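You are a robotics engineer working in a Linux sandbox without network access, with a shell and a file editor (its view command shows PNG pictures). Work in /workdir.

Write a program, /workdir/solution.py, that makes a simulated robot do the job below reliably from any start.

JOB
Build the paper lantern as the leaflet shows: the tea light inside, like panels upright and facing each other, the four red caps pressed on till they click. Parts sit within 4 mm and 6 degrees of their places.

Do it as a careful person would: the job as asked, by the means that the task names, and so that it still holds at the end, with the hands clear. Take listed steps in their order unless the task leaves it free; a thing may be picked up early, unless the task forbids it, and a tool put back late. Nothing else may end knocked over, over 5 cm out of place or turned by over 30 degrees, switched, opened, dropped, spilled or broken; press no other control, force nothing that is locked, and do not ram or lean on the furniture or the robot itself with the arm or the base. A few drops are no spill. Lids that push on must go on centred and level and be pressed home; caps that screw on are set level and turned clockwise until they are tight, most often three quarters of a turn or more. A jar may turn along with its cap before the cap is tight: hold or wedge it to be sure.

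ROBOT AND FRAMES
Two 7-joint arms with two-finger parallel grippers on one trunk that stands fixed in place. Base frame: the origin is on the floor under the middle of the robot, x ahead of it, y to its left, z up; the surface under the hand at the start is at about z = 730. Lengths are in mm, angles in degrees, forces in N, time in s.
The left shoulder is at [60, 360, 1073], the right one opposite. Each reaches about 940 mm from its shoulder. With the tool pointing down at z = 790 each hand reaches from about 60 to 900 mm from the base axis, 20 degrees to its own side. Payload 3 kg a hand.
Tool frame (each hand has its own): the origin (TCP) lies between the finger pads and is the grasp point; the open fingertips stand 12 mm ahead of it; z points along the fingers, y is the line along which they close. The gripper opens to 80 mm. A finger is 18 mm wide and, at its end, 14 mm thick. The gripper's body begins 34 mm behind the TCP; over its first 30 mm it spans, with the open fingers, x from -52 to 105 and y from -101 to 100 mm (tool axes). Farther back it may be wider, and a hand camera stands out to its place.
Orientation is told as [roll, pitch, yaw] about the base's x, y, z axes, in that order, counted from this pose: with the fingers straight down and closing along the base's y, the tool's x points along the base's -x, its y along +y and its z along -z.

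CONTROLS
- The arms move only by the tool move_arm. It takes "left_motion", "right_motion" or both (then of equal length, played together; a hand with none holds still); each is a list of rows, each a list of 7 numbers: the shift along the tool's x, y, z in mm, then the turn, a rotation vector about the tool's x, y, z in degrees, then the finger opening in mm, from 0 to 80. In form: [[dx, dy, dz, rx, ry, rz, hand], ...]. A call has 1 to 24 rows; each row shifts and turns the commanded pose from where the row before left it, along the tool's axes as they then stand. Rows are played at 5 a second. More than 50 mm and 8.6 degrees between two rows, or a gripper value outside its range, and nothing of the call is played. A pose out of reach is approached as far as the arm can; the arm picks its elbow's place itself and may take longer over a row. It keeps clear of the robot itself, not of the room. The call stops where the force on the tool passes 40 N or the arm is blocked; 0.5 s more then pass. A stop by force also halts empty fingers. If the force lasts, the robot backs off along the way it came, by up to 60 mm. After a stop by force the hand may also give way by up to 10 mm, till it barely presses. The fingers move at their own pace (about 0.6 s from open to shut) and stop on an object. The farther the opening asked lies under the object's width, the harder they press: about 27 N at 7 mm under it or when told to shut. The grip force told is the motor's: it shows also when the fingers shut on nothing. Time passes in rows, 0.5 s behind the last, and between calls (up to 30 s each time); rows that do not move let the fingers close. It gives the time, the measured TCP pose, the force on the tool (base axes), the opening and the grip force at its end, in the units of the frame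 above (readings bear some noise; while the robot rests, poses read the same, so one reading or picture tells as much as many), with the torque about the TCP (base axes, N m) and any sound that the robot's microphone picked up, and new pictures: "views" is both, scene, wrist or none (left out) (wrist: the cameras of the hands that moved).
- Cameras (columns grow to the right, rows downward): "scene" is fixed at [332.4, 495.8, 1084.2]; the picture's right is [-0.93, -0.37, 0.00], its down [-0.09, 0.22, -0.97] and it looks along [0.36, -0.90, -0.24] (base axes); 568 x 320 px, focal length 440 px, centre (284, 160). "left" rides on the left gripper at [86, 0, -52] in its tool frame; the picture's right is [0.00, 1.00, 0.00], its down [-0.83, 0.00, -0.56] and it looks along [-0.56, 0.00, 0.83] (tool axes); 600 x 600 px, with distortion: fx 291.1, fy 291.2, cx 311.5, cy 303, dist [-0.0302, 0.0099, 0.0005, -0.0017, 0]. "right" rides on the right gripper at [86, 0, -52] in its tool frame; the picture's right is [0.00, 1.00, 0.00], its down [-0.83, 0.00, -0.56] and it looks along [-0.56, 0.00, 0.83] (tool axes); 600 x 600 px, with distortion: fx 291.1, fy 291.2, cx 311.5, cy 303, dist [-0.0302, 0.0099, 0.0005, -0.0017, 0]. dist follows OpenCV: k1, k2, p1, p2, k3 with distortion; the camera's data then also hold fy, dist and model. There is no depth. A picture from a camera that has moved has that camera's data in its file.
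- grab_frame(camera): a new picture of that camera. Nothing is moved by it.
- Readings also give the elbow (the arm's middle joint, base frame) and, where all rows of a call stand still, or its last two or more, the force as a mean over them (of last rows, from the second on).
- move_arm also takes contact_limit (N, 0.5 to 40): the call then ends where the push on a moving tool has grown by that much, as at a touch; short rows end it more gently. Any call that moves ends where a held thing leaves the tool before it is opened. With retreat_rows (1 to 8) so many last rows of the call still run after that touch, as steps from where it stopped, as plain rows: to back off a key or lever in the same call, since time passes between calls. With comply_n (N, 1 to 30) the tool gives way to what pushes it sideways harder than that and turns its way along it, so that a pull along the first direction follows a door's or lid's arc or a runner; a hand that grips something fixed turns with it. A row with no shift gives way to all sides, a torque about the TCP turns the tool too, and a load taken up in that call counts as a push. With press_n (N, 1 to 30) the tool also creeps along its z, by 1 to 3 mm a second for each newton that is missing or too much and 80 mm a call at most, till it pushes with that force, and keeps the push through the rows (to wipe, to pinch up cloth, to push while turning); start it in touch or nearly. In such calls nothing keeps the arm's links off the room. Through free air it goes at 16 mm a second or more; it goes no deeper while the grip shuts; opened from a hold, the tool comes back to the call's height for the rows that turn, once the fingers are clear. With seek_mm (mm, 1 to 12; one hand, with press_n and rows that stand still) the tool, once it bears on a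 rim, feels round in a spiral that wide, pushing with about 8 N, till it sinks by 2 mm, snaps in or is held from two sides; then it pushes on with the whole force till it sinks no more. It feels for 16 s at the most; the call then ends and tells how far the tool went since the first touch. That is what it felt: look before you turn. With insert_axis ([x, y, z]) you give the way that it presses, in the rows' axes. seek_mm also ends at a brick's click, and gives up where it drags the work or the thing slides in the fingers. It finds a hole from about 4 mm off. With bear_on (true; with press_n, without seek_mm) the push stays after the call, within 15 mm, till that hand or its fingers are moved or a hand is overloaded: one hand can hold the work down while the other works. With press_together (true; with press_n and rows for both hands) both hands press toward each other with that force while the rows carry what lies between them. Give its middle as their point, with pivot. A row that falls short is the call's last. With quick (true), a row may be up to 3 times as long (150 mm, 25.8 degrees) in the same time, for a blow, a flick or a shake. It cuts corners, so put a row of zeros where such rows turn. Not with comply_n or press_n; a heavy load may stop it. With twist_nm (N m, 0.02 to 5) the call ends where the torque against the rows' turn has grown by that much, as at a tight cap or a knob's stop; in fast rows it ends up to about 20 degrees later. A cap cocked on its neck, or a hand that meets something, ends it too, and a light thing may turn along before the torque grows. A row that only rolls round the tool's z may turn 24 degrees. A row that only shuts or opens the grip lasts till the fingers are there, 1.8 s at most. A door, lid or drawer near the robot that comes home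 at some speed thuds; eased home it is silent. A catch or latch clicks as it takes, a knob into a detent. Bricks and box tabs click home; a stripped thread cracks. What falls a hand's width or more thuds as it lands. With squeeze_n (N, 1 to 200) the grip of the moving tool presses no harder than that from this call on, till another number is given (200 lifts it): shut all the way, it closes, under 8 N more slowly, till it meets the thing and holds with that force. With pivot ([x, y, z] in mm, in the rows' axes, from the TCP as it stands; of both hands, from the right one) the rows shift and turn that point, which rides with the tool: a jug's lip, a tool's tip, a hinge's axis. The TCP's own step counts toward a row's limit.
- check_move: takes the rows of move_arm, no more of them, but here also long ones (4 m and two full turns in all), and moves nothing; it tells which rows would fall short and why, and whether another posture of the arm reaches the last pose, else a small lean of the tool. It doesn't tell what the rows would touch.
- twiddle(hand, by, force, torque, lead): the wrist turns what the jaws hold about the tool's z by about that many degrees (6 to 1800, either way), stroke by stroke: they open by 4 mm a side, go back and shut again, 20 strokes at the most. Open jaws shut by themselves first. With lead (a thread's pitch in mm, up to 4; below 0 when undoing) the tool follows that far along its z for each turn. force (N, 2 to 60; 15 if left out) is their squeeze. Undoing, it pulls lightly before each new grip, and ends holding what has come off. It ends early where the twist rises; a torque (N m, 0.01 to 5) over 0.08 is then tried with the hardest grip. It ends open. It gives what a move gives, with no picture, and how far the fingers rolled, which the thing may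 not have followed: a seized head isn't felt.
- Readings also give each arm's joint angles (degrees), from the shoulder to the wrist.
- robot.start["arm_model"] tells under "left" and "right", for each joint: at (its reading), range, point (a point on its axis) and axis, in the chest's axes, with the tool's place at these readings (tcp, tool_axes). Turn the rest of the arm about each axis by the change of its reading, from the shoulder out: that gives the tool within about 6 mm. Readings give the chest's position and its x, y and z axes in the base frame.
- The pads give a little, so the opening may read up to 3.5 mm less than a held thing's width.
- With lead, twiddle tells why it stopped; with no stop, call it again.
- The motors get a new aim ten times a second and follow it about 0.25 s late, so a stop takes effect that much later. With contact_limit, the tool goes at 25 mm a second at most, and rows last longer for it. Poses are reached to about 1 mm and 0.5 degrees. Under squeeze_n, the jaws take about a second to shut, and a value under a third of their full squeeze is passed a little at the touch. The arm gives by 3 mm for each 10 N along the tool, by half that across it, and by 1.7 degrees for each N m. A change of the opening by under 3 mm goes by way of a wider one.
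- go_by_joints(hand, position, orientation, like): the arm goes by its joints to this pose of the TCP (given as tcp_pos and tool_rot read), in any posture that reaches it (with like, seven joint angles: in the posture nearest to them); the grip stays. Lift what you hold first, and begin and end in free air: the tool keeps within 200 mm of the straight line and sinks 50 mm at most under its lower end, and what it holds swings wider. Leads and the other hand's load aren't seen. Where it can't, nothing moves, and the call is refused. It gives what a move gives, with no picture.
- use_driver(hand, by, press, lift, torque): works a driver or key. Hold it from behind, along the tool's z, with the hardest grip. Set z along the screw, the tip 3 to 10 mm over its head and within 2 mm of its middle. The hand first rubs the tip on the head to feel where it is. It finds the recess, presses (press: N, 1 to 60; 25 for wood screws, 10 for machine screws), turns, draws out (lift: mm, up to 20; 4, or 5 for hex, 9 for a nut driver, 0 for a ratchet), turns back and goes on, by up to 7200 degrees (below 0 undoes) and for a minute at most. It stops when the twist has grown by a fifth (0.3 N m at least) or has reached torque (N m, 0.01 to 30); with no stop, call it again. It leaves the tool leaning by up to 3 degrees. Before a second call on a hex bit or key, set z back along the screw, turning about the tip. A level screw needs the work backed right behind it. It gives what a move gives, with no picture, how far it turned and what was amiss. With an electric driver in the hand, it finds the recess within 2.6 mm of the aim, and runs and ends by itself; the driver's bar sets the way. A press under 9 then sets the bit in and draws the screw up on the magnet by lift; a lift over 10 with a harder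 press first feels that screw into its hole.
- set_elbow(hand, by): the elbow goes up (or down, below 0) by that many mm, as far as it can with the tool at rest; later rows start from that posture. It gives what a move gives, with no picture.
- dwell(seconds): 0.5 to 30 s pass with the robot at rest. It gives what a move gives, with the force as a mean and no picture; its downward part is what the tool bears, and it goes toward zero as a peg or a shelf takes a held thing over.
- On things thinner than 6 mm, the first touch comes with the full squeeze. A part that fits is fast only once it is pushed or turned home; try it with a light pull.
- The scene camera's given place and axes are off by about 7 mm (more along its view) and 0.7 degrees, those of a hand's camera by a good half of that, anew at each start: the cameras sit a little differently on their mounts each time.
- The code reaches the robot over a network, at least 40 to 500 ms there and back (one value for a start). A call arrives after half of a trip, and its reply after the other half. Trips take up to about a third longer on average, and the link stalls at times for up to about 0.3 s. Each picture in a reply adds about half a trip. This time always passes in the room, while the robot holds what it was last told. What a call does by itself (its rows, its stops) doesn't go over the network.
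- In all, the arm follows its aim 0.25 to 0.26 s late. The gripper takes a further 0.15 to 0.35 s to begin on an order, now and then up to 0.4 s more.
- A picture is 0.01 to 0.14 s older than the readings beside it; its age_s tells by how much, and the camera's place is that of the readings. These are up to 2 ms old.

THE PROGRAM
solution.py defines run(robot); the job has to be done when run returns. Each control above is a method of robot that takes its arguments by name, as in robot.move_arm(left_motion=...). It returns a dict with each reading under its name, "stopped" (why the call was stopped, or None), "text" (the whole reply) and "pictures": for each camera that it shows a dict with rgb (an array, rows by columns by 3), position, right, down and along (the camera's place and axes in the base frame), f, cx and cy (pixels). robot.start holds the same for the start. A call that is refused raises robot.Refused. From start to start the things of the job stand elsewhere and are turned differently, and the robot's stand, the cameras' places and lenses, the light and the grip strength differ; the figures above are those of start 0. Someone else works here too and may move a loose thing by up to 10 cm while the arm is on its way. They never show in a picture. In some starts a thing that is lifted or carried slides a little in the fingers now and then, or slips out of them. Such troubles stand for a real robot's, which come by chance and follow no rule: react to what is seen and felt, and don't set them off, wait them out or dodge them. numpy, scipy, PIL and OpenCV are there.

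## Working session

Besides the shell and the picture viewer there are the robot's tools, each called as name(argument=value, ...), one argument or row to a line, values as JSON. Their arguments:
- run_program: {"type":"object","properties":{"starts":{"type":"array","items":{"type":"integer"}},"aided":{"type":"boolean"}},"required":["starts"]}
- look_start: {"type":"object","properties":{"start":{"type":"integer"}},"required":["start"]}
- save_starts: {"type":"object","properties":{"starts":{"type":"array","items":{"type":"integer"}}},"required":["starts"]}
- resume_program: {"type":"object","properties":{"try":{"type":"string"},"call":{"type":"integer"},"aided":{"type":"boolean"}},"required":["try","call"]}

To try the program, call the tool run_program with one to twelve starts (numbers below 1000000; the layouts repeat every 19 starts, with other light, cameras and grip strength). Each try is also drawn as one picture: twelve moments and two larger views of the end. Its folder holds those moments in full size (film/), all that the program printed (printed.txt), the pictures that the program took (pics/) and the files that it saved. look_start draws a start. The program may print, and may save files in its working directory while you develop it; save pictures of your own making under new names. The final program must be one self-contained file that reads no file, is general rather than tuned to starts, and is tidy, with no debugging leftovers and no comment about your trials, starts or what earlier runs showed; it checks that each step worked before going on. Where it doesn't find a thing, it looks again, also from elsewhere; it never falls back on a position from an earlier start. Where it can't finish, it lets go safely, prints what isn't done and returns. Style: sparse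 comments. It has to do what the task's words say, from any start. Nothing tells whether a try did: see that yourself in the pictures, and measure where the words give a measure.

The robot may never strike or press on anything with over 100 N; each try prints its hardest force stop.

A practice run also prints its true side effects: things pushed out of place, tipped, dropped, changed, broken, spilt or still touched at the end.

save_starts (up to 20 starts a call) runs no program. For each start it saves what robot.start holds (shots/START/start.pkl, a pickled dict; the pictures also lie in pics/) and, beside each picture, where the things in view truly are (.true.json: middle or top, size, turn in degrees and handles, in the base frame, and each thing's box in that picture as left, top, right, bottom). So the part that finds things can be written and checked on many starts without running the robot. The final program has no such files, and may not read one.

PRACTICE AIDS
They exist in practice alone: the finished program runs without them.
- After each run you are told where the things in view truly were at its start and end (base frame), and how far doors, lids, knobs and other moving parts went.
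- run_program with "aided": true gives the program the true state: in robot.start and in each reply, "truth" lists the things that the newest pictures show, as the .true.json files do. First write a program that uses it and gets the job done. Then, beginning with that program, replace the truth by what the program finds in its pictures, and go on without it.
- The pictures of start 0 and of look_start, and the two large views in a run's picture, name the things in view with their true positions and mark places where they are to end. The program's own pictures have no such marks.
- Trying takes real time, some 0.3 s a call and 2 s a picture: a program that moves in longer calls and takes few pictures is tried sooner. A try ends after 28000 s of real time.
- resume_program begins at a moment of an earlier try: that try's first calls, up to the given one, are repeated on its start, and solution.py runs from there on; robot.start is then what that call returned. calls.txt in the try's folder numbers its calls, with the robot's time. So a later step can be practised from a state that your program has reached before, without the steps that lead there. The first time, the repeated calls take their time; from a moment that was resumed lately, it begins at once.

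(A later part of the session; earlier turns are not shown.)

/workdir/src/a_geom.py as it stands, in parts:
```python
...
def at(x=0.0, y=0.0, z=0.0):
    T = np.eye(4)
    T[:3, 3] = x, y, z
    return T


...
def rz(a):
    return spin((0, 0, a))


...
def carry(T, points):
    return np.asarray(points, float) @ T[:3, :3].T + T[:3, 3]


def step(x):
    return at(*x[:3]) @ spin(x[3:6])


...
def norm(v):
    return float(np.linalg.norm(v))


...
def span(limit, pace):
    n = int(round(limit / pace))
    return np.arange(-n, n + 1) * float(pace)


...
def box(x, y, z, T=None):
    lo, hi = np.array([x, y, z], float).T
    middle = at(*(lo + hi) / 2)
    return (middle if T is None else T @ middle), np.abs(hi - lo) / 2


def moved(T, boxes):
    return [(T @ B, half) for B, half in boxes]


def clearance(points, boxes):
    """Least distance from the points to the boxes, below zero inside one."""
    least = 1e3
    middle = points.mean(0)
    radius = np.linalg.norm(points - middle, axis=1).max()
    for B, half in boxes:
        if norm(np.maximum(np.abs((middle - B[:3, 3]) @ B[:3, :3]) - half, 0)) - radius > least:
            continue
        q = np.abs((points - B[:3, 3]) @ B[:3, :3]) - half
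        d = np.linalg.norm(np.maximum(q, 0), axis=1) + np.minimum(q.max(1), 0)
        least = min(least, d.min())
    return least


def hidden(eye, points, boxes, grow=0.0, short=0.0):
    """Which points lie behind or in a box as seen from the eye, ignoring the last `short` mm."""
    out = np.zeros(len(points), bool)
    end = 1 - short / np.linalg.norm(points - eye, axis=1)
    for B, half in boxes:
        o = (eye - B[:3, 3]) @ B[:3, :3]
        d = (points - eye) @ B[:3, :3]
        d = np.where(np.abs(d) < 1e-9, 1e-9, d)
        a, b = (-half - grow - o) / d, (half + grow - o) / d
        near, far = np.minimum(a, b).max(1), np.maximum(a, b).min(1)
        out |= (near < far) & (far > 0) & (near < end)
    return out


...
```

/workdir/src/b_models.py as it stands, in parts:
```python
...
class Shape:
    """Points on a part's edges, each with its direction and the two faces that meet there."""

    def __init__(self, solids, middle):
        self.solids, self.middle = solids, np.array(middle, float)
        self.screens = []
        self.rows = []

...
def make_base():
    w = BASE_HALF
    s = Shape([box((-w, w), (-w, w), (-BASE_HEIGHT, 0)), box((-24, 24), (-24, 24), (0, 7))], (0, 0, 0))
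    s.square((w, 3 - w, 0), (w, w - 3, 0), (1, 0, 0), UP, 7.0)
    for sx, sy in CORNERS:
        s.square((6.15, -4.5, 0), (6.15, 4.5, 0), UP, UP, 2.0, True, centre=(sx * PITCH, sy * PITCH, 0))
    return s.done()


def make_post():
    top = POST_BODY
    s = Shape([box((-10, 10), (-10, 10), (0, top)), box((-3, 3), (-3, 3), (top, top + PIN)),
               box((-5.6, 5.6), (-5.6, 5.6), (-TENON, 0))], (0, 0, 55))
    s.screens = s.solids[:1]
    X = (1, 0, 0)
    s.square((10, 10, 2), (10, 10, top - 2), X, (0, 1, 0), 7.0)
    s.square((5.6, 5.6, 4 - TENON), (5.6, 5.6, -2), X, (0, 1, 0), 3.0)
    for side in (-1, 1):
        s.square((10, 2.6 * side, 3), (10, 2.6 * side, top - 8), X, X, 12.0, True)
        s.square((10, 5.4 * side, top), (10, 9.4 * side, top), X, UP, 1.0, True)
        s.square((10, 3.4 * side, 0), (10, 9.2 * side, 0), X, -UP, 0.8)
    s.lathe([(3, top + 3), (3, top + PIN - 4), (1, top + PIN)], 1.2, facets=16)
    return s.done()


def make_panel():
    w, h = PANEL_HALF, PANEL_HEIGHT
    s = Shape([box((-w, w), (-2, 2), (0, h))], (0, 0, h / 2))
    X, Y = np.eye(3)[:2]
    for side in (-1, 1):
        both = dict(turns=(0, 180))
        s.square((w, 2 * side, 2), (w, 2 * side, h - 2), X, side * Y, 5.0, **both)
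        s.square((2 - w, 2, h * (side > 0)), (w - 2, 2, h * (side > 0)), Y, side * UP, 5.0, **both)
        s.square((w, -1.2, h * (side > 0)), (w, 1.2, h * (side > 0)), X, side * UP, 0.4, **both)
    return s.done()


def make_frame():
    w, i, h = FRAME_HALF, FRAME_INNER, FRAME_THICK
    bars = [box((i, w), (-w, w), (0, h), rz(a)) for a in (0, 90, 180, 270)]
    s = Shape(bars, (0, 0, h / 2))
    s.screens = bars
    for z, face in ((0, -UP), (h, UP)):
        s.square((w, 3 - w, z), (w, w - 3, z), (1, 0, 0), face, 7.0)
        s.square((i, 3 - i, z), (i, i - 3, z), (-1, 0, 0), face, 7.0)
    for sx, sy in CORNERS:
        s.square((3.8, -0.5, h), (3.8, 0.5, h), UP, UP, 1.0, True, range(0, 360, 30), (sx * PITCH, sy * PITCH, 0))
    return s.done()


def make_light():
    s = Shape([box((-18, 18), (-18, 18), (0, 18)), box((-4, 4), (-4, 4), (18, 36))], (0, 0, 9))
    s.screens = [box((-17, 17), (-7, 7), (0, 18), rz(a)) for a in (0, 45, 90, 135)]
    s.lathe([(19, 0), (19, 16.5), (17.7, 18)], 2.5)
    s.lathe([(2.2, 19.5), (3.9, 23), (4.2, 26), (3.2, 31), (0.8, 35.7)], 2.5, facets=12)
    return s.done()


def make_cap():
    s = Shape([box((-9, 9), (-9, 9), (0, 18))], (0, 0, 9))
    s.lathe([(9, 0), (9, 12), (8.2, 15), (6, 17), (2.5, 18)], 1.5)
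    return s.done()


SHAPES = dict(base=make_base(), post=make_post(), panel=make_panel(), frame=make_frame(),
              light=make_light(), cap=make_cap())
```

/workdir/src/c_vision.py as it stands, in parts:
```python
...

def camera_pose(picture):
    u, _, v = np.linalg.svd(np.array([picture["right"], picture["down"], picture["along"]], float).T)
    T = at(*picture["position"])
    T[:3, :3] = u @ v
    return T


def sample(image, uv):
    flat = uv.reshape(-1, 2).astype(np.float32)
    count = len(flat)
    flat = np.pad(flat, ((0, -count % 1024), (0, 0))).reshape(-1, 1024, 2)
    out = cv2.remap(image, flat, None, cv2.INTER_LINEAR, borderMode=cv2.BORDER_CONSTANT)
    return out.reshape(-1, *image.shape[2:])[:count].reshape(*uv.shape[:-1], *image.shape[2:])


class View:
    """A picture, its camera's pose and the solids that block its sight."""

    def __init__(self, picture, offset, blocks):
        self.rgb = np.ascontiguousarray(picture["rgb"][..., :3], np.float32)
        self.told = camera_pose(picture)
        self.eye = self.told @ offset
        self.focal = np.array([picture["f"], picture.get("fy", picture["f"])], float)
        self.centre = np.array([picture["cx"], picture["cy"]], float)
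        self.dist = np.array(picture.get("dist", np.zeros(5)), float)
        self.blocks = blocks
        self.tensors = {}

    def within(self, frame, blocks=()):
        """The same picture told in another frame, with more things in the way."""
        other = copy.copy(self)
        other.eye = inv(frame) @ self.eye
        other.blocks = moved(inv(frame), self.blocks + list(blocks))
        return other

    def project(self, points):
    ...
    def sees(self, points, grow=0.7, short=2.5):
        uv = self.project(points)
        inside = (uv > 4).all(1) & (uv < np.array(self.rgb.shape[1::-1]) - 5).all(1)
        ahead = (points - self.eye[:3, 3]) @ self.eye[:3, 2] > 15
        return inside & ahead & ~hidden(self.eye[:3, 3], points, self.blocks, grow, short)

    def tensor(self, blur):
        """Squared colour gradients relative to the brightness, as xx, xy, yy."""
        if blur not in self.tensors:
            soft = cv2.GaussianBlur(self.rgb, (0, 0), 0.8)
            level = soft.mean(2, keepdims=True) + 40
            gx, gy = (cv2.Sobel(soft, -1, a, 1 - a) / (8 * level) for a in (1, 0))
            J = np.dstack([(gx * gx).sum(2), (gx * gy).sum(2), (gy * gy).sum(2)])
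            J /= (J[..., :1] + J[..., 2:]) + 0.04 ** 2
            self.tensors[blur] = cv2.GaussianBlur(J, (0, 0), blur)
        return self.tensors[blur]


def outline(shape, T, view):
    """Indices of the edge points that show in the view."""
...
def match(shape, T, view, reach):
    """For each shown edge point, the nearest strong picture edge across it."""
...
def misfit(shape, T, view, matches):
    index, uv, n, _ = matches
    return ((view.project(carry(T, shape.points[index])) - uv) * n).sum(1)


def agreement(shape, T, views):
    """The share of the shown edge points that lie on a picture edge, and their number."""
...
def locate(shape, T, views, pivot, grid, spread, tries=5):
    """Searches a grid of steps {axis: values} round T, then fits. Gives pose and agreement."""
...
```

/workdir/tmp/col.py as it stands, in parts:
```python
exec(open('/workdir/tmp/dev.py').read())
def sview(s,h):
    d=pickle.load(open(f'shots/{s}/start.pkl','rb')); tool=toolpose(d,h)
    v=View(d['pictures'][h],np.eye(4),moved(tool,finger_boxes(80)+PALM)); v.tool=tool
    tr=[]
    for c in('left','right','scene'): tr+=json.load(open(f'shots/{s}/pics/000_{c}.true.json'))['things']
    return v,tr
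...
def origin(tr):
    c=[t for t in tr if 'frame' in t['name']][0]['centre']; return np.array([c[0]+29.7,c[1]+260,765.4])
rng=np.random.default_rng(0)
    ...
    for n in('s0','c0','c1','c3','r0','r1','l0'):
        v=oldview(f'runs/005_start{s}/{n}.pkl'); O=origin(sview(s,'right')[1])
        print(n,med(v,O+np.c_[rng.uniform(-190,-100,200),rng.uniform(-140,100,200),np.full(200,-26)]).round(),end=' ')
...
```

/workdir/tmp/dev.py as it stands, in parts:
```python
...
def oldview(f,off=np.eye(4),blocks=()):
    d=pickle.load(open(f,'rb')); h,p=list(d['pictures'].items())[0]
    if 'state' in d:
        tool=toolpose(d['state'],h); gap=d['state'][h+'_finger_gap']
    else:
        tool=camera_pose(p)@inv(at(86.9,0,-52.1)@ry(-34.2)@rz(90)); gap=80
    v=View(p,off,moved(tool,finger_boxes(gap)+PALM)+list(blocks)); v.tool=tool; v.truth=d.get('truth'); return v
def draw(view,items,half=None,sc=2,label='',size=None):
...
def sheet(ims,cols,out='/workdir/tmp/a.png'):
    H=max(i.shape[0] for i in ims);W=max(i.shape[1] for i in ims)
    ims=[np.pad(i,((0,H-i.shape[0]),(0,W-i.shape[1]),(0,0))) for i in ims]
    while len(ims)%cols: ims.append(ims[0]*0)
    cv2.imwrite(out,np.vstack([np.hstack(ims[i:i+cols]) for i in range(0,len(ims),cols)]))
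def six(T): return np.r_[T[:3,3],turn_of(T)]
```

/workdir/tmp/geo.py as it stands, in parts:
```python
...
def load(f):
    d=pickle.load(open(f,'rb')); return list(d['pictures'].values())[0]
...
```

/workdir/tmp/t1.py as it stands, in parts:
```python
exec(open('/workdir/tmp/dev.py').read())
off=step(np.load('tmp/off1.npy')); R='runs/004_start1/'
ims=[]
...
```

```bash
cd /workdir && python3 - <<'E'
import re
s=open('src/c_vision.py').read()
s=s.replace('''    def __init__(self, picture, offset, blocks):
        self.rgb = np.ascontiguousarray(picture["rgb"][..., :3], np.float32)
''','''    def __init__(self, picture, offset, tint, blocks):
        self.rgb = np.ascontiguousarray(picture["rgb"][..., :3], np.float32)
        self.tint = tint
''')
s=s.replace('''    def tensor(self, blur):''','''    def chroma(self):
        logs = np.log(cv2.GaussianBlur(self.rgb, (0, 0), 0.8) + 6)
        return logs[..., (0, 2)] - logs[..., 1:2]

    def mask(self, colour):
        u, v = np.moveaxis(self.chroma() - self.tint, 2, 0)
        return COLOURS[colour](u, v, self.rgb[..., 1]).astype(np.float32)

    def tensor(self, blur):''')
s=s.replace('''def camera_pose(picture):''','''# Tests on log(red / green), log(blue / green) and green, once the camera's tint is taken off.
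COLOURS = dict(
    brown=lambda u, v, g: (u - v > 0.2) & (u < 0.55) & (v > -0.45) & (g < 112),
    red=lambda u, v, g: u > 0.55,
    white=lambda u, v, g: (u - v > -0.07) & (u - v < 0.2) & (g > 135),
    blue=lambda u, v, g: v - u > 0.42,
)
BOARD_CHROMA = np.array([-0.095, 0.085])


def camera_pose(picture):''')
s+='''

def calibrate(views, base, base_known):
    """The camera's true place on its mount and the base's pose, from several views of the base."""
    shape = SHAPES["base"]
    grid = {0: span(11, 1), 1: span(11, 1), 5: span(3, 1)}
    poses = [locate(shape, base, [view], base, grid, (5, 5, 6, 0.7, 0.7, 2))[0] for view in views]
    spread = np.array([6, 6, 6, 0.7, 0.7, 0.7] + [0.02 if base_known else 30] * 4)
    x = np.zeros(10)

    def placed(x):
        for view in views:
            view.eye = view.told @ step(x[:6])
        return base @ at(*x[6:9]) @ rz(x[9])

    for reach in (1.5, 3.0, 1.5, 1.5):
        matched = [match(shape, T, view, reach) for T, view in zip(poses, views)]

        def errors(x):
            T = placed(x)
            return np.concatenate([misfit(shape, T, v, m) for v, m in zip(views, matched)] + [0.5 * x / spread])

        x = least_squares(errors, x, loss="soft_l1", f_scale=0.5).x
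        x = least_squares(errors, x, loss="cauchy", f_scale=0.5).x
        poses = [placed(x)] * len(views)
    return step(x[:6]), poses[0], [agreement(shape, poses[0], [view])[0] for view in views]


def spots(shape, rest, yaws, views, level, area, pace=3.0):
    """Poses, best first, at which the part's footprint covers its colour. `level` gives its middle's z."""
    xs, ys = np.arange(*area[0], pace), np.arange(*area[1], pace)
    grid = np.stack(np.meshgrid(xs, ys, indexing="ij"), -1).reshape(-1, 2)
    grid = np.c_[grid, level(grid)]
    hits, looks = np.zeros((2, len(grid)), np.float32)
    for view in views:
        seen = view.sees(grid, 2.0)
        looks += seen
        hits += seen * sample(view.mask(shape.colour), view.project(grid))
    hits, looks = hits.reshape(len(xs), -1), looks.reshape(len(xs), -1)
    ticks = span(np.abs(shape.skin - shape.middle).max() * 1.42 + 12, pace)
    plane = np.stack(np.meshgrid(ticks, ticks, [0.0], indexing="ij"), -1).reshape(-1, 3)
    turns = [rz(yaw) @ rest @ at(*-shape.middle) for yaw in yaws]
    maps = []
    for T in turns:
        d = distances(plane, moved(T, shape.solids)).reshape(len(ticks), -1)
        shares = []
        for kernel in (d < -1, (d > 3) & (d < 11)):
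            kernel = kernel.astype(np.float32)
            shares.append(cv2.filter2D(hits, -1, kernel) / np.maximum(cv2.filter2D(looks, -1, kernel), 0.8 * kernel.sum()))
        maps.append(shares[0] - shares[1])
    score, which = np.max(maps, 0).ravel(), np.argmax(maps, 0).ravel()
    found = []
    while score.max() > 0.25 and len(found) < 12:
        i = score.argmax()
        found.append(at(*grid[i]) @ turns[which[i]])
        score[np.linalg.norm(grid - grid[i], axis=1) < 18] = 0
    return found
'''
open('src/c_vision.py','w').write(s)

s=open('src/a_geom.py').read()
a=s.index('def clearance'); b=s.index('def hidden')
s=s[:a]+'''def distances(points, boxes):
    """Each point's distance to the nearest box, below zero inside one."""
    least = np.full(len(points), 1e3)
    for B, half in boxes:
        q = np.abs((points - B[:3, 3]) @ B[:3, :3]) - half
        least = np.minimum(least, np.linalg.norm(np.maximum(q, 0), axis=1) + np.minimum(q.max(1), 0))
    return least


def clearance(points, boxes, enough=30.0):
    """Least distance from the points to the boxes, up to `enough`."""
    least = enough
    for B, half in boxes:
        reach = np.abs(B[:3, :3]) @ half + least
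        near = points[points[:, 2] < B[2, 3] + reach[2]]
        near = near[(np.abs(near - B[:3, 3]) < reach).all(1)]
        if len(near):
            least = min(least, distances(near, [(B, half)]).min())
    return least


'''+s[b:]
open('src/a_geom.py','w').write(s)

s=open('src/b_models.py').read()
s=s.replace('''    def __init__(self, solids, middle):
        self.solids, self.middle = solids, np.array(middle, float)
''','''    def __init__(self, solids, middle, colour):
        self.solids, self.middle, self.colour = solids, np.array(middle, float), colour
''')
s=s.replace('(0, 7))], (0, 0, 0))','(0, 7))], (0, 0, -3), "brown")').replace('(0, 0, 55))','(0, 0, 55), "brown")').replace('(0, 0, h / 2))\n    X','(0, 0, h / 2), "white")\n    X').replace('Shape(bars, (0, 0, h / 2))','Shape(bars, (0, 0, h / 2), "brown")').replace('(18, 36))], (0, 0, 9))','(18, 36))], (0, 0, 9), "white")').replace('(0, 18))], (0, 0, 9))','(0, 18))], (0, 0, 9), "red")')
open('src/b_models.py','w').write(s)
s=open('tmp/dev.py').read()
s=s.replace('View(p,off,moved','View(p,off,np.zeros(2),moved'); open('tmp/dev.py','w').write(s)
s=open('tmp/col.py').read()
s=s.replace('np.eye(4),moved','np.eye(4),np.zeros(2),moved'); open('tmp/col.py','w').write(s)
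E
cat > tmp/t2.py <<'E'
__name__='x'; exec(open('/workdir/tmp/col.py').read())
out={}
for s in (0,2,3,5,7,10):
    R=f'runs/005_start{s}/'; t=time.time()
    v=oldview(R+'s0.pkl'); sh=SHAPES['base']
    c=spots(sh,np.eye(4),range(-40,50,10),[v],lambda g:np.full(len(g),762.),((350,1000),(-750,400)))
    fits=[locate(sh,T,[v],T,{0:span(9,1.5),1:span(9,1.5),5:span(7,1.75)},(5,5,6,0,0,3),3) for T in c[:3]]
    print(s,[(six(T)[[0,1,2,5]],round(q,2)) for T,q in fits],round(time.time()-t,1))
    B=max(fits,key=lambda f:f[1])[0]
    vs=[oldview(R+f'c{k}.pkl') for k in range(4)]
    off,B,q=calibrate(vs,B,False); print('  R',six(off),six(B),origin(sview(s,'right')[1]),np.round(q,2),round(time.time()-t,1))
    for sub in ([0,1,2],[1,2,3]):
        o2,B2,q=calibrate([oldview(R+f'c{k}.pkl') for k in sub],B,False); print('   ',six(o2),six(B2))
    blocks=moved(B,[box((-118+52*k,-98+52*k),(135,155),(-6,121)) for k in range(4)])
    ls=[oldview(R+f'l{k}.pkl',blocks=blocks) for k in range(2)]
    lo,_,q=calibrate(ls,B,True); print('  L',six(lo),np.round(q,2))
    out[s]=(off,lo,B)
pickle.dump(out,open('tmp/cal.pkl','wb'))
E
python3 tmp/t2.py
```

```text
0 [(array([ 748.75, -277.6 ,  764.98,   -0.14]), np.float64(0.94)), (array([ 708.06, -536.25,  763.39,   -0.09]), np.float64(0.59)), (array([ 722.35, -277.41,  765.69,   -0.26]), np.float64(0.53))] 0.6
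  R [-2.67  3.31  3.65 -0.18 -0.09 -0.15] [ 754.14 -280.11  764.97    0.      0.     -0.13] [ 754.7 -280.   765.4] [0.97 0.97 0.96 0.92] 1.5
    [-2.85  3.76  3.32 -0.12 -0.03 -0.22] [ 754.14 -280.11  765.3     0.      0.     -0.04]
    [-1.73  2.96  3.75 -0.23 -0.35  0.03] [ 754.19 -280.1   764.74    0.      0.     -0.42]
  L [-0.44 -0.61 -2.78 -0.24 -0.1   0.08] [0.98 0.98]
2 [(array([ 706.  , -183.71,  760.79,   -0.06]), np.float64(0.96)), (array([ 717.86, -183.81,  761.06,   -0.07]), np.float64(0.52)), (array([ 662.16, -443.7 ,  766.61,   -0.14]), np.float64(0.66))] 0.5
  R [ 2.86  1.51 -4.28 -0.02  0.02  0.18] [ 705.28 -179.48  765.4     0.      0.     -0.28] [ 704.7 -180.   765.4] [0.97 0.97 0.98 0.93] 1.4
    [ 2.29  0.98 -3.71 -0.05  0.1   0.42] [ 705.31 -179.5   764.53    0.      0.     -0.49]
    [ 2.62  2.11 -5.07 -0.01  0.08  0.14] [ 705.26 -179.51  766.39    0.      0.     -0.23]
  L [ 2.39  2.12 -6.42  0.06  0.28  0.39] [0.98 0.98]
3 [(array([ 750.6 , -174.96,  767.34,    0.23]), np.float64(0.92)), (array([ 718.56, -441.45,  762.67,    3.66]), np.float64(0.36)), (array([ 751.03, -174.86,  766.87,    0.24]), np.float64(0.92))] 0.5
  R [-3.39  0.33  4.21 -0.21 -0.19  0.16] [ 753.9  -180.6   765.36    0.      0.      0.08] [ 754.7 -180.   765.4] [0.96 0.95 0.96 0.91] 1.4
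    [-3.72  0.72  3.79 -0.18 -0.11  0.12] [ 753.9  -180.58  765.87    0.      0.      0.14]
    [-3.06 -0.73  5.42 -0.25 -0.29  0.22] [ 753.92 -180.59  763.85    0.      0.     -0.01]
  L [ 0.86 -0.69 -6.2  -0.33  0.22 -0.16] [0.99 0.99]
5 [(array([ 761.47, -231.88,  768.75,    0.14]), np.float64(0.97)), (array([ 721.79, -493.8 ,  768.32,   -0.05]), np.float64(0.6)), (array([ 734.99, -231.98,  768.47,   -0.08]), np.float64(0.54))] 0.5
  R [ 0.61 -5.09  1.2   0.11  0.2   0.29] [ 755.41 -229.6   765.4     0.      0.     -0.15] [ 754.7 -230.   765.4] [0.97 0.97 0.95 0.94] 1.3
    [ 1.02 -5.13  2.19  0.24  0.09  0.41] [ 755.38 -229.65  763.99    0.      0.     -0.32]
    [ 1.83 -1.1  -4.17  0.16 -0.14  0.63] [ 755.45 -229.66  771.85    0.      0.     -0.6 ]
  L [-0.29  1.89 12.02 -0.04  0.34 -0.17] [0.97 0.98]
7 [(array([ 713.79, -276.12,  760.79,   -0.05]), np.float64(0.97)), (array([ 670.54, -527.17,  765.04,   -0.46]), np.float64(0.57)), (array([ 701.61, -276.16,  760.2 ,    0.04]), np.float64(0.53))] 0.5
  R [-0.94 -4.1  -7.29  0.29 -0.15 -0.36] [ 704.93 -279.    764.9     0.      0.      0.4 ] [ 704.7 -280.   765.4] [0.97 0.98 0.98 0.95] 1.3
    [-1.08 -3.77 -7.94  0.29 -0.1  -0.5 ] [ 704.93 -278.98  765.62    0.      0.      0.54]
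    [-0.51 -6.02 -4.76  0.26 -0.26 -0.32] [ 704.98 -278.97  761.87    0.      0.      0.34]
  L [ 0.48  0.99 -0.53  0.05  0.1  -0.11] [0.95 0.94]
10 [(array([ 705.84, -182.95,  755.3 ,    0.13]), np.float64(0.98)), (array([ 693.  , -183.17,  756.04,    0.02]), np.float64(0.54)), (array([ 717.98, -183.07,  756.31,    0.21]), np.float64(0.54))] 0.5
  R [ 3.41  0.22 -9.95 -0.3  -0.08  0.12] [ 704.75 -180.01  766.15    0.      0.      0.09] [ 704.7 -180.   765.4] [0.97 0.97 0.97 0.94] 1.3
    [-1.36 -5.69  3.33 -0.86  1.5  -2.11] [ 702.39 -180.43  759.89    0.      0.      2.75]
    [10.04 -4.4   0.42 -1.15 -2.3   3.55] [ 703.48 -180.11  763.68    0.      0.     -4.09]
  L [  0.37   1.02 -10.13  -0.24  -0.36   0.04] [0.98 0.98]
```

```bash
cd /workdir && cat >> src/b_models.py <<'E'

# The board with its racks and leaflet, in the base's frame: origin on top of the base, leaflet toward +x.
BOARD = box((-200, 335), (-355, 355), (-BASE_HEIGHT - BOARD_THICK, -BASE_HEIGHT))
TABLE = box((-900, 900), (-1200, 1200), (-200, -BASE_HEIGHT - BOARD_THICK))
POST_SLOTS = [at(-108 + 52 * k, 145, -6) for k in range(4)]
PANEL_SLOTS = [at(-125 + 58 * k, 265, -BASE_HEIGHT) @ rz(90) for k in range(4)]
FRAME_SLOT = at(-30, -260, -14)
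FIXTURES = [BOARD, TABLE,
            box((-130, 70), (128, 162), (-BASE_HEIGHT, -6)),
            *(box((-55, 55), (-8, 8), (0, 12), slot) for slot in PANEL_SLOTS),
            *(box((-76, 76), (24 * s, 32 * s), (-12, 0), FRAME_SLOT) for s in (-1, 1)),
            box((0, 60), (-212, 212), (-8, 310), at(138, 0, -21) @ ry(30))]
E
cat > tmp/t3.py <<'E'
__name__='x'; exec(open('/workdir/tmp/col.py').read())
cal=pickle.load(open('tmp/cal.pkl','rb')); ims=[]
def loadviews(s):
    off,lo,B=cal[s]; R=f'runs/005_start{s}/'; vs=[]
    for n in 's0 c0 c1 c2 c3 r0 r1 f0 l0 l1'.split():
        v=oldview(R+n+'.pkl',lo if n[0]=='l' else off); v.name=n
        P=carry(B,np.c_[rng.uniform(-190,-100,200),rng.uniform(-140,100,200),np.full(200,-26)])
        v.tint=np.median(sample(v.chroma(),v.project(P[v.sees(P)])),0)-BOARD_CHROMA; vs.append(v)
    return vs,B
if len(sys.argv)>1:
  for s in (0,2,3,5,7,10):
    vs,B=loadviews(s); t=time.time()
    parts=[('base',B)]+[('post',B@T) for T in POST_SLOTS]+[('panel',B@T) for T in PANEL_SLOTS]+[('frame',B@FRAME_SLOT)]
    def sol(skip=None): return moved(B,FIXTURES)+[b for i,(k,T) in enumerate(parts) if i!=skip for b in moved(T,SHAPES[k].solids)]
    for i,(k,T) in enumerate(parts):
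        if not i: continue
        w=[v.within(np.eye(4),sol(i)) for v in vs]
        F,q=locate(SHAPES[k],T,w,T,{0:span(3,1),1:span(3,1)},(2,2,2,2,2,2),2)
        if s in(0,3): print(s,k,six(inv(T)@F),round(q,2))
        parts[i]=(k,F)
    print(time.time()-t)
    w=[v.within(np.eye(4),sol()) for v in vs]
    def floor(g): return B[2,3]-26-9*(distances(np.c_[g[:,:2],np.full(len(g),B[2,3]-30)],moved(B,[BOARD]))>0)
    for k in('light','cap'):
        sh=SHAPES[k]
        c=spots(sh,np.eye(4),[0],w,lambda g:floor(g)+9,((370,950),(-680,300)))
        print(time.time()-t)
        for T in c:
            F,q=locate(sh,T,w,T,{0:span(5,1),1:span(5,1)},(3,3,2,1,1,0),2)
            print(s,k,T[:3,3],six(F),round(q,2))
            if s==3 and q>.4 and len(ims)<24:
                for v in w:
                    if len(outline(sh,F,v))>15: ims.append(draw(v,[(sh,F)],size=300,label=v.name))
    print(sorted(set((t['name'][-5:],*t['centre']) for t in sview(s,'right')[1] if 'cap' in t['name'] or 'tea' in t['name'])))
  sheet(ims,6)
E
python3 tmp/t3.py 1
```

```text
0 post [-0.12  0.09  0.27  0.02 -0.17  0.44] 0.79
0 post [-0.11  0.28  0.27 -0.01 -0.11  0.08] 0.76
0 post [-0.03  0.37  0.4   0.05 -0.12 -0.06] 0.82
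0 post [ 0.27  0.45  0.05  0.1  -0.21  0.01] 0.78
0 panel [-0.11 -0.22  0.23  1.55  0.25 -0.13] 0.75
0 panel [ 0.36 -0.57 -0.21  1.43  0.08 -0.36] 0.75
0 panel [ 0.34 -1.19 -3.02  0.64  0.15 -0.45] 0.74
0 panel [ 0.19 -0.78 -0.53  1.67  0.38 -0.67] 0.85
0 frame [ 0.16 -0.06  0.29  0.09  0.07  0.04] 0.82
2.9134483337402344
5.755005598068237
0 light [ 907.   -149.    738.97] [ 913.6  -154.96  738.96    0.03    0.05    0.  ] 0.08
0 light [ 907.   -218.    738.97] [ 912.13 -213.1   738.97    0.      0.      0.  ] 0.05
0 light [ 907.   -167.    738.97] [ 911.2  -166.18  738.45   -0.05   -0.04    0.  ] 0.48
0 light [ 904.   -470.    738.97] [ 906.78 -476.12  739.27    0.18   -0.02    0.  ] 0.48
0 light [ 907.   -200.    738.97] [ 911.88 -199.92  738.97   -0.     -0.      0.  ] 0.06
0 light [ 907.   -236.    738.97] [ 909.43 -229.66  739.3    -0.06   -0.04    0.  ] 0.21
0 light [ 904.   -446.    738.97] [ 908.34 -447.23  739.43    0.15    0.07    0.  ] 0.57
0 light [ 907.   -392.    738.97] [ 912.14 -392.87  738.96   -0.      0.      0.  ] 0.08
0 light [ 907.   -281.    738.97] [ 912.09 -277.9   738.97   -0.      0.      0.  ] 0.01
0 light [ 577.   -305.    738.97] [ 578.42 -302.92  740.79   -0.18   -0.09    0.  ] 0.74
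0 light [ 907.   -260.    738.97] [ 905.24 -261.47  739.79   -0.02   -0.12    0.  ] 0.41
0 light [ 904.   -419.    738.97] [ 909.32 -412.72  740.81   -0.06    0.1     0.  ] 0.47
11.32029104232788
0 cap [ 757.   -440.    738.97] [ 757.47 -441.35  739.27   -0.19   -0.37    0.  ] 0.86
0 cap [ 718.   -179.    738.97] [ 717.08 -177.91  739.03    0.25   -0.5     0.  ] 0.75
0 cap [ 619.   -545.    738.97] [ 619.42 -544.21  739.3    -0.18   -0.      0.  ] 0.88
0 cap [ 817.   -530.    738.97] [ 815.93 -530.6   739.15   -0.23    0.12    0.  ] 0.79
[('light', 579.0, -303.0, 757.0), ('n cap', 620.0, -544.0, 748.0), ('n cap', 717.0, -178.0, 748.0), ('n cap', 758.0, -441.0, 748.0), ('n cap', 817.0, -530.0, 748.0)]
2.571652412414551
5.000298738479614
2 light [ 856.  -371.   739.4] [ 858.37 -376.58  740.2     0.2    -0.06    0.  ] 0.49
2 light [ 859.  -107.   739.4] [ 862.62 -111.74  739.03    0.01   -0.06    0.  ] 0.36
2 light [ 859.  -125.   739.4] [ 864.15 -124.26  739.37    0.01    0.      0.  ] 0.15
2 light [ 856.  -353.   739.4] [ 860.51 -349.72  739.26   -0.06    0.03    0.  ] 0.44
2 light [ 856.  -317.   739.4] [ 862.44 -313.49  740.55    0.01    0.12    0.  ] 0.45
2 light [ 856.  -335.   739.4] [ 861.18 -333.85  740.01    0.09   -0.02    0.  ] 0.35
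2 light [ 856.  -299.   739.4] [ 860.3  -295.44  737.08   -0.21   -0.09    0.  ] 0.4
2 light [ 859.  -155.   739.4] [ 859.66 -150.73  739.9     0.     -0.22    0.  ] 0.69
2 light [ 859.  -173.   739.4] [ 860.46 -177.37  739.77    0.04   -0.04    0.  ] 0.66
2 light [ 514.  -335.   739.4] [ 516.09 -328.52  741.29   -0.3     0.48    0.  ] 0.75
2 light [859.  -89.  739.4] [863.36 -83.57 739.4   -0.01  -0.02   0.  ] 0.05
2 light [ 856.  -281.   739.4] [ 862.07 -279.89  740.94    0.24    0.05    0.  ] 0.5
9.840460538864136
2 cap [ 556.  -125.   739.4] [ 555.91 -123.87  739.19    0.24   -0.3     0.  ] 0.75
2 cap [ 631.  -317.   739.4] [ 631.18 -318.37  739.56   -0.31   -0.24    0.  ] 0.76
2 cap [607.  -74.  739.4] [608.06 -75.36 739.3    0.24  -0.2    0.  ] 0.72
2 cap [748.  -83.  739.4] [747.54 -81.97 739.38  -0.26  -0.35   0.  ] 0.72
[('light', 516.0, -330.0, 757.0), ('n cap', 555.0, -125.0, 748.0), ('n cap', 607.0, -76.0, 748.0), ('n cap', 631.0, -319.0, 748.0), ('n cap', 746.0, -82.0, 748.0)]
3 post [ 0.18  0.31  0.55 -0.07  0.02 -0.03] 0.8
3 post [0.28 0.48 0.44 0.   0.02 0.39] 0.79
3 post [ 0.3   0.55  0.31  0.1   0.13 -0.42] 0.81
3 post [ 0.49  0.62  0.19  0.16 -0.09 -0.31] 0.79
3 panel [ 0.94 -0.82 -0.17  1.75 -0.06 -0.11] 0.67
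3 panel [-0.22 -1.05 -2.5   0.49  0.49 -0.53] 0.61
3 panel [ 0.88 -1.58  0.11  1.38 -0.04 -0.19] 0.72
3 panel [ 0.96 -1.34  0.43  1.35 -0.14 -0.28] 0.85
3 frame [-0.55  0.2   0.36  0.03  0.04 -0.  ] 0.81
2.506375551223755
4.991712331771851
3 light [ 904.   -368.    739.36] [ 907.87 -376.37  740.49    0.2    -0.04    0.  ] 0.51
3 light [ 907.   -119.    739.36] [ 911.15 -116.27  739.39   -0.02   -0.02    0.  ] 0.1
3 light [ 907.   -200.    739.36] [ 908.3  -202.48  739.72   -0.04    0.1     0.  ] 0.54
3 light [ 907.   -179.    739.36] [ 908.4  -176.24  739.96   -0.04   -0.11    0.  ] 0.63
3 light [ 907.   -137.    739.36] [ 907.   -137.    739.36    0.      0.      0.  ] 0.0
3 light [ 904.   -350.    739.36] [ 908.4  -346.85  740.48    0.14    0.05    0.  ] 0.55
3 light [ 907.   -155.    739.36] [ 907.58 -150.72  739.79   -0.04   -0.06    0.  ] 0.65
3 light [ 907.   -290.    739.36] [ 911.6  -294.54  740.42    0.13   -0.04    0.  ] 0.39
3 light [592.   -41.   739.36] [592.21 -40.31 741.44   0.96  -0.46   0.  ] 0.73
3 light [ 907.   -218.    739.36] [ 907.   -218.    739.36    0.      0.      0.  ] 0.0
3 light [ 904.   -311.    739.36] [ 908.37 -315.18  741.22   -0.05    0.5     0.  ] 0.44
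3 light [ 904.   -332.    739.36] [ 910.64 -334.49  740.24    0.1     0.02    0.  ] 0.49
10.353260517120361
3 cap [ 760.   -317.    739.36] [ 760.61 -317.36  739.82   -0.34   -0.29    0.  ] 0.81
3 cap [568.     4.   739.36] [569.28   3.76 738.47   0.3   -0.28   0.  ] 0.8
3 cap [826.   -80.   739.36] [826.61 -81.51 739.62  -0.02  -0.5    0.  ] 0.8
3 cap [ 853.   -293.    739.36] [ 855.39 -294.25  740.12   -0.26   -0.35    0.  ] 0.84
[('light', 593.0, -40.0, 757.0), ('n cap', 570.0, 4.0, 748.0), ('n cap', 761.0, -317.0, 748.0), ('n cap', 827.0, -81.0, 748.0), ('n cap', 856.0, -294.0, 748.0)]
2.8915226459503174
5.644842624664307
5 light [ 907.  -419.   739.4] [ 908.4  -424.69  740.92    0.15    0.      0.  ] 0.43
5 light [907.  -56.  739.4] [911.21 -52.99 739.83  -0.03  -0.01   0.  ] 0.25
5 light [ 907.  -395.   739.4] [ 911.76 -399.51  739.4     0.01   -0.01    0.  ] 0.53
5 light [ 907.  -113.   739.4] [ 911.67 -115.08  738.26    0.07   -0.01    0.  ] 0.57
5 light [ 907.  -365.   739.4] [ 912.19 -362.31  740.24    0.01    0.03    0.  ] 0.52
5 light [ 907.  -344.   739.4] [ 911.74 -343.76  739.85    0.11   -0.02    0.  ] 0.32
5 light [ 907.  -164.   739.4] [ 911.9  -162.37  740.41   -0.09   -0.06    0.  ] 0.51
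5 light [ 907.  -311.   739.4] [ 910.96 -314.16  740.37    0.04    0.01    0.  ] 0.26
5 light [ 907.  -131.   739.4] [ 912.23 -126.14  739.4     0.      0.01    0.  ] 0.06
5 light [ 907.  -293.   739.4] [ 911.76 -298.68  739.43    0.04   -0.01    0.  ] 0.44
5 light [907.  -74.  739.4] [909.7  -77.77 740.39   0.06   0.07   0.  ] 0.45
5 light [ 907.  -260.   739.4] [ 911.98 -262.76  739.04   -0.15   -0.      0.  ] 0.55
11.211261510848999
5 cap [ 730.  -134.   739.4] [ 729.23 -133.6   739.57    0.25   -0.25    0.  ] 0.75
5 cap [ 745.  -371.   739.4] [ 745.67 -371.76  739.49   -0.22    0.05    0.  ] 0.85
5 cap [ 655.  -308.   739.4] [ 656.86 -308.42  739.49   -0.15   -0.02    0.  ] 0.8
5 cap [ 499.  -194.   730.4] [ 498.56 -195.04  730.7    -0.12   -0.16    0.  ] 0.81
[('light', 603.0, -179.0, 757.0), ('n cap', 497.0, -196.0, 739.0), ('n cap', 656.0, -309.0, 748.0), ('n cap', 728.0, -134.0, 748.0), ('n cap', 745.0, -372.0, 748.0)]
2.837050437927246
5.545140981674194
7 light [ 856.  -158.   738.9] [ 860.05 -162.7   737.96    0.1    -0.07    0.  ] 0.6
7 light [ 859.  -323.   738.9] [ 862.68 -329.3   738.9     0.04   -0.04    0.  ] 0.13
7 light [ 856.  -176.   738.9] [ 858.55 -169.89  740.11   -0.03   -0.05    0.  ] 0.34
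7 light [ 856.  -140.   738.9] [ 860.55 -142.66  739.     -0.16   -0.04    0.  ] 0.55
7 light [ 856.  -194.   738.9] [ 860.59 -192.72  738.9    -0.01   -0.02    0.  ] 0.05
7 light [ 859.  -224.   738.9] [ 862.75 -222.6   739.02   -0.04   -0.04    0.  ] 0.21
7 light [ 859.  -272.   738.9] [ 860.87 -275.58  739.38    0.03    0.04    0.  ] 0.65
7 light [ 859.  -305.   738.9] [ 859.  -305.   738.9    0.     0.     0. ] 0.0
7 light [ 856.  -467.   738.9] [ 860.21 -473.48  740.31    0.21   -0.08    0.  ] 0.45
7 light [ 859.  -251.   738.9] [ 859.02 -247.66  739.31    0.08   -0.34    0.  ] 0.64
7 light [ 856.  -122.   738.9] [ 858.21 -125.62  740.5    -0.      0.02    0.  ] 0.48
7 light [ 565.  -533.   738.9] [ 564.13 -527.27  739.58    0.06   -0.34    0.  ] 0.61
10.691371440887451
7 cap [ 601.  -221.   738.9] [ 600.93 -220.53  738.86    0.08    0.31    0.  ] 0.71
7 cap [ 562.  -185.   738.9] [ 560.88 -183.7   738.88   -0.14    0.03    0.  ] 0.68
7 cap [ 514.  -197.   738.9] [ 513.45 -196.04  738.77    0.15   -0.12    0.  ] 0.66
7 cap [ 445.  -161.   729.9] [ 443.88 -159.48  729.78   -0.16   -0.04    0.  ] 0.72
[('light', 562.0, -527.0, 757.0), ('n cap', 444.0, -159.0, 739.0), ('n cap', 513.0, -196.0, 748.0), ('n cap', 561.0, -184.0, 748.0), ('n cap', 601.0, -221.0, 748.0)]
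2.547957420349121
5.161645412445068
10 light [ 856.   -371.    740.15] [ 858.49 -376.8   740.84    0.15    0.06    0.  ] 0.47
10 light [ 856.   -341.    740.15] [ 860.8  -347.15  741.51    0.11   -0.01    0.  ] 0.51
10 light [ 856.   -284.    740.15] [ 862.02 -279.36  741.89    0.02    0.09    0.  ] 0.55
10 light [ 856.   -224.    740.15] [ 859.62 -229.66  740.7     0.04    0.02    0.  ] 0.27
10 light [ 856.   -101.    740.15] [860.9  -95.92 740.15  -0.    -0.     0.  ] 0.04
10 light [ 856.   -320.    740.15] [ 861.57 -320.2   741.92   -0.17    0.15    0.  ] 0.5
10 light [ 856.   -182.    740.15] [ 860.63 -177.22  739.87   -0.03   -0.06    0.  ] 0.65
10 light [ 856.   -260.    740.15] [ 859.55 -263.42  741.29    0.02    0.07    0.  ] 0.27
10 light [856.   -50.   740.15] [862.   -55.82 740.04   0.02   0.03   0.  ] 0.11
10 light [ 856.   -302.    740.15] [ 860.44 -306.43  740.96    0.06    0.07    0.  ] 0.43
10 light [ 856.   -242.    740.15] [ 861.29 -247.23  741.58    0.04   -0.02    0.  ] 0.43
10 light [ 856.   -131.    740.15] [ 859.18 -129.43  741.72   -0.01    0.11    0.  ] 0.27
10.309945106506348
10 cap [ 469.   -125.    731.15] [ 468.88 -126.13  730.65   -0.51    0.36    0.  ] 0.82
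10 cap [ 760.   -290.    740.15] [ 761.42 -291.07  740.01   -0.41   -0.29    0.  ] 0.87
10 cap [ 535.   -164.    740.15] [ 536.15 -163.39  740.41   -0.42   -0.08    0.  ] 0.86
10 cap [ 583.   -356.    740.15] [ 584.19 -357.46  740.55   -0.21   -0.06    0.  ] 0.88
[('light', 492.0, -13.0, 753.0), ('n cap', 469.0, -125.0, 739.0), ('n cap', 536.0, -163.0, 748.0), ('n cap', 584.0, -357.0, 748.0), ('n cap', 761.0, -291.0, 748.0)]
```

View /workdir/tmp/a.png

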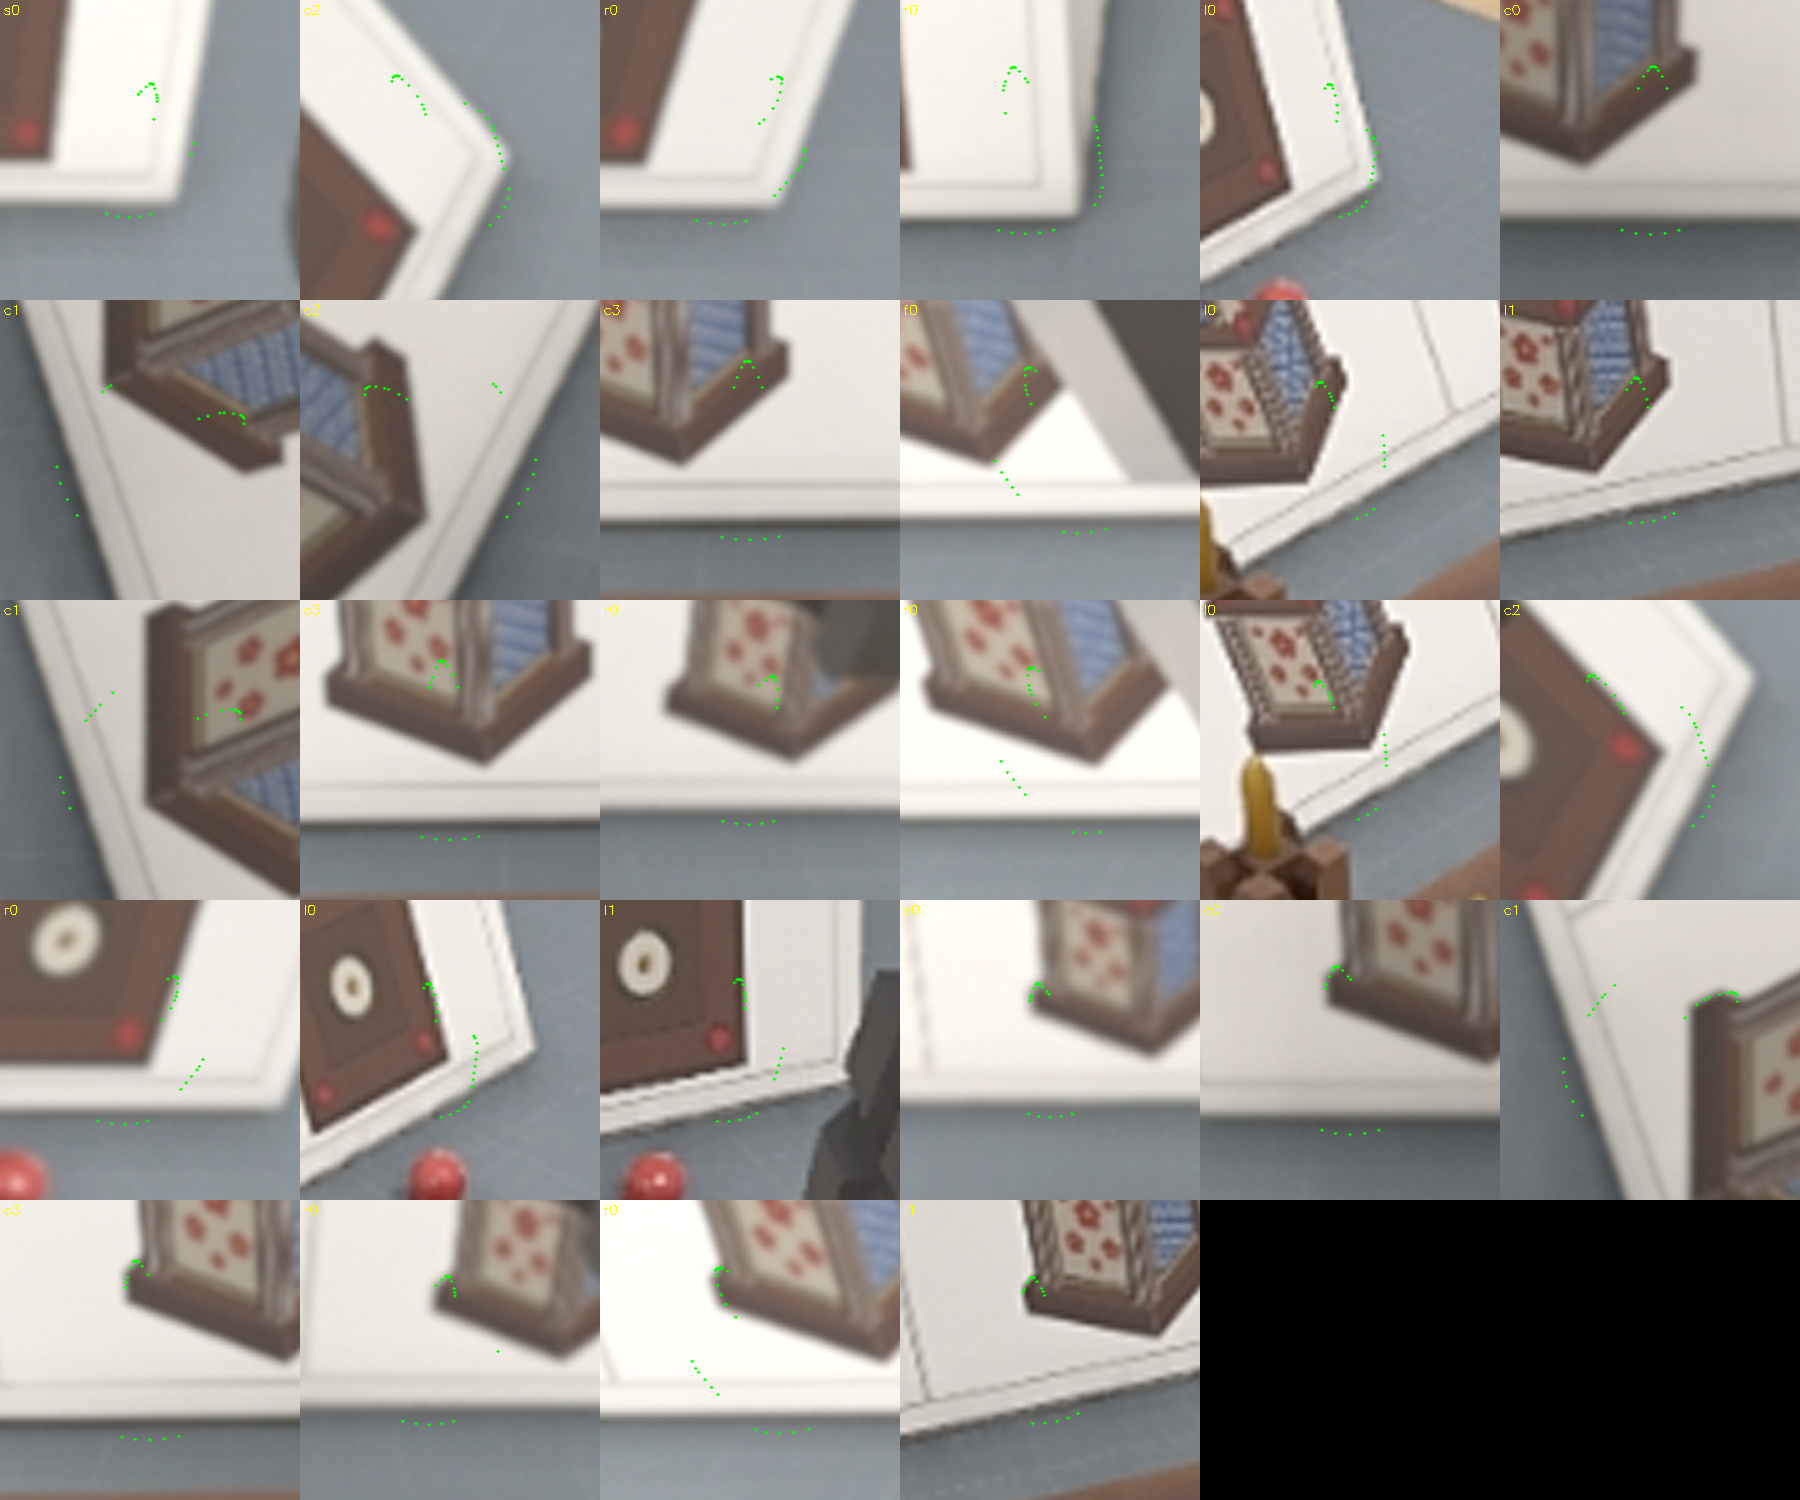

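```bash
cd /workdir && python3 - <<'E'
s=open('src/c_vision.py').read()
a=s.index('    found = []\n    while score.max()')
s=s[:a]+'''    while score.max() > 0.25:
        i = score.argmax()
        yield at(*grid[i]) @ turns[which[i]]
        score[np.linalg.norm(grid - grid[i], axis=1) < 18] = 0
'''
open('src/c_vision.py','w').write(s)
E
cat > tmp/t4.py <<'E'
import sys; sys.argv=sys.argv[:1]
exec(open('/workdir/tmp/t3.py').read())
vs,B=loadviews(3); sh=SHAPES['light']
F=at(592.3,-40.3,739.4)
for v in vs:
    if v.name in('c0','r0','r1','l0','l1'): ims.append(draw(v,[(sh,F)],size=400,label=v.name))
off=step(np.load('tmp/off1.npy')); R='runs/004_start1/'
for n,T in (('tea0',at(518,-353,739.4)),('tea5',at(705.15,-179.04,765.4)),('post0_3',at(705.15,-179.04,765.4)),):
    v=oldview(R+n+'.pkl',off); T,q=locate(sh,T,[v],T,{0:span(3,1),1:span(3,1)},(3,3,0,0,0,0)); ims.append(draw(v,[(sh,T)],size=400,label=n)); print(six(T),q)
sh=SHAPES['cap']
for k,c in enumerate([(594,-348,739.4),(577,-222,739.4),(443,-155,730.4),(597,-167,739.4)]):
    T=at(*c); v=oldview(R+f'cap{k}_0.pkl',off); T,q=locate(sh,T,[v],T,{0:span(5,1),1:span(5,1)},(3,3,0,0,0,0)); ims.append(draw(v,[(sh,T)],size=400,label=f'{q:.2f}')); print(six(T),q)
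sheet(ims,4)
E
python3 tmp/t4.py
```

```text
[ 518.11 -352.99  739.4     0.      0.      0.  ] 0.6604090099777397
[ 705.66 -178.5   765.4     0.      0.      0.  ] 0.7960402627587251
[ 705.06 -178.1   765.4     0.      0.      0.  ] 0.60597916647408
[ 597.08 -348.78  739.4     0.      0.      0.  ] 0.22020082959720144
[ 577.23 -218.22  739.4     0.      0.      0.  ] 0.2424446841061132
[ 444.72 -155.94  730.4     0.      0.      0.  ] 0.6994049978594764
[ 599.65 -160.39  739.4     0.      0.      0.  ] 0.32464543228853965
```

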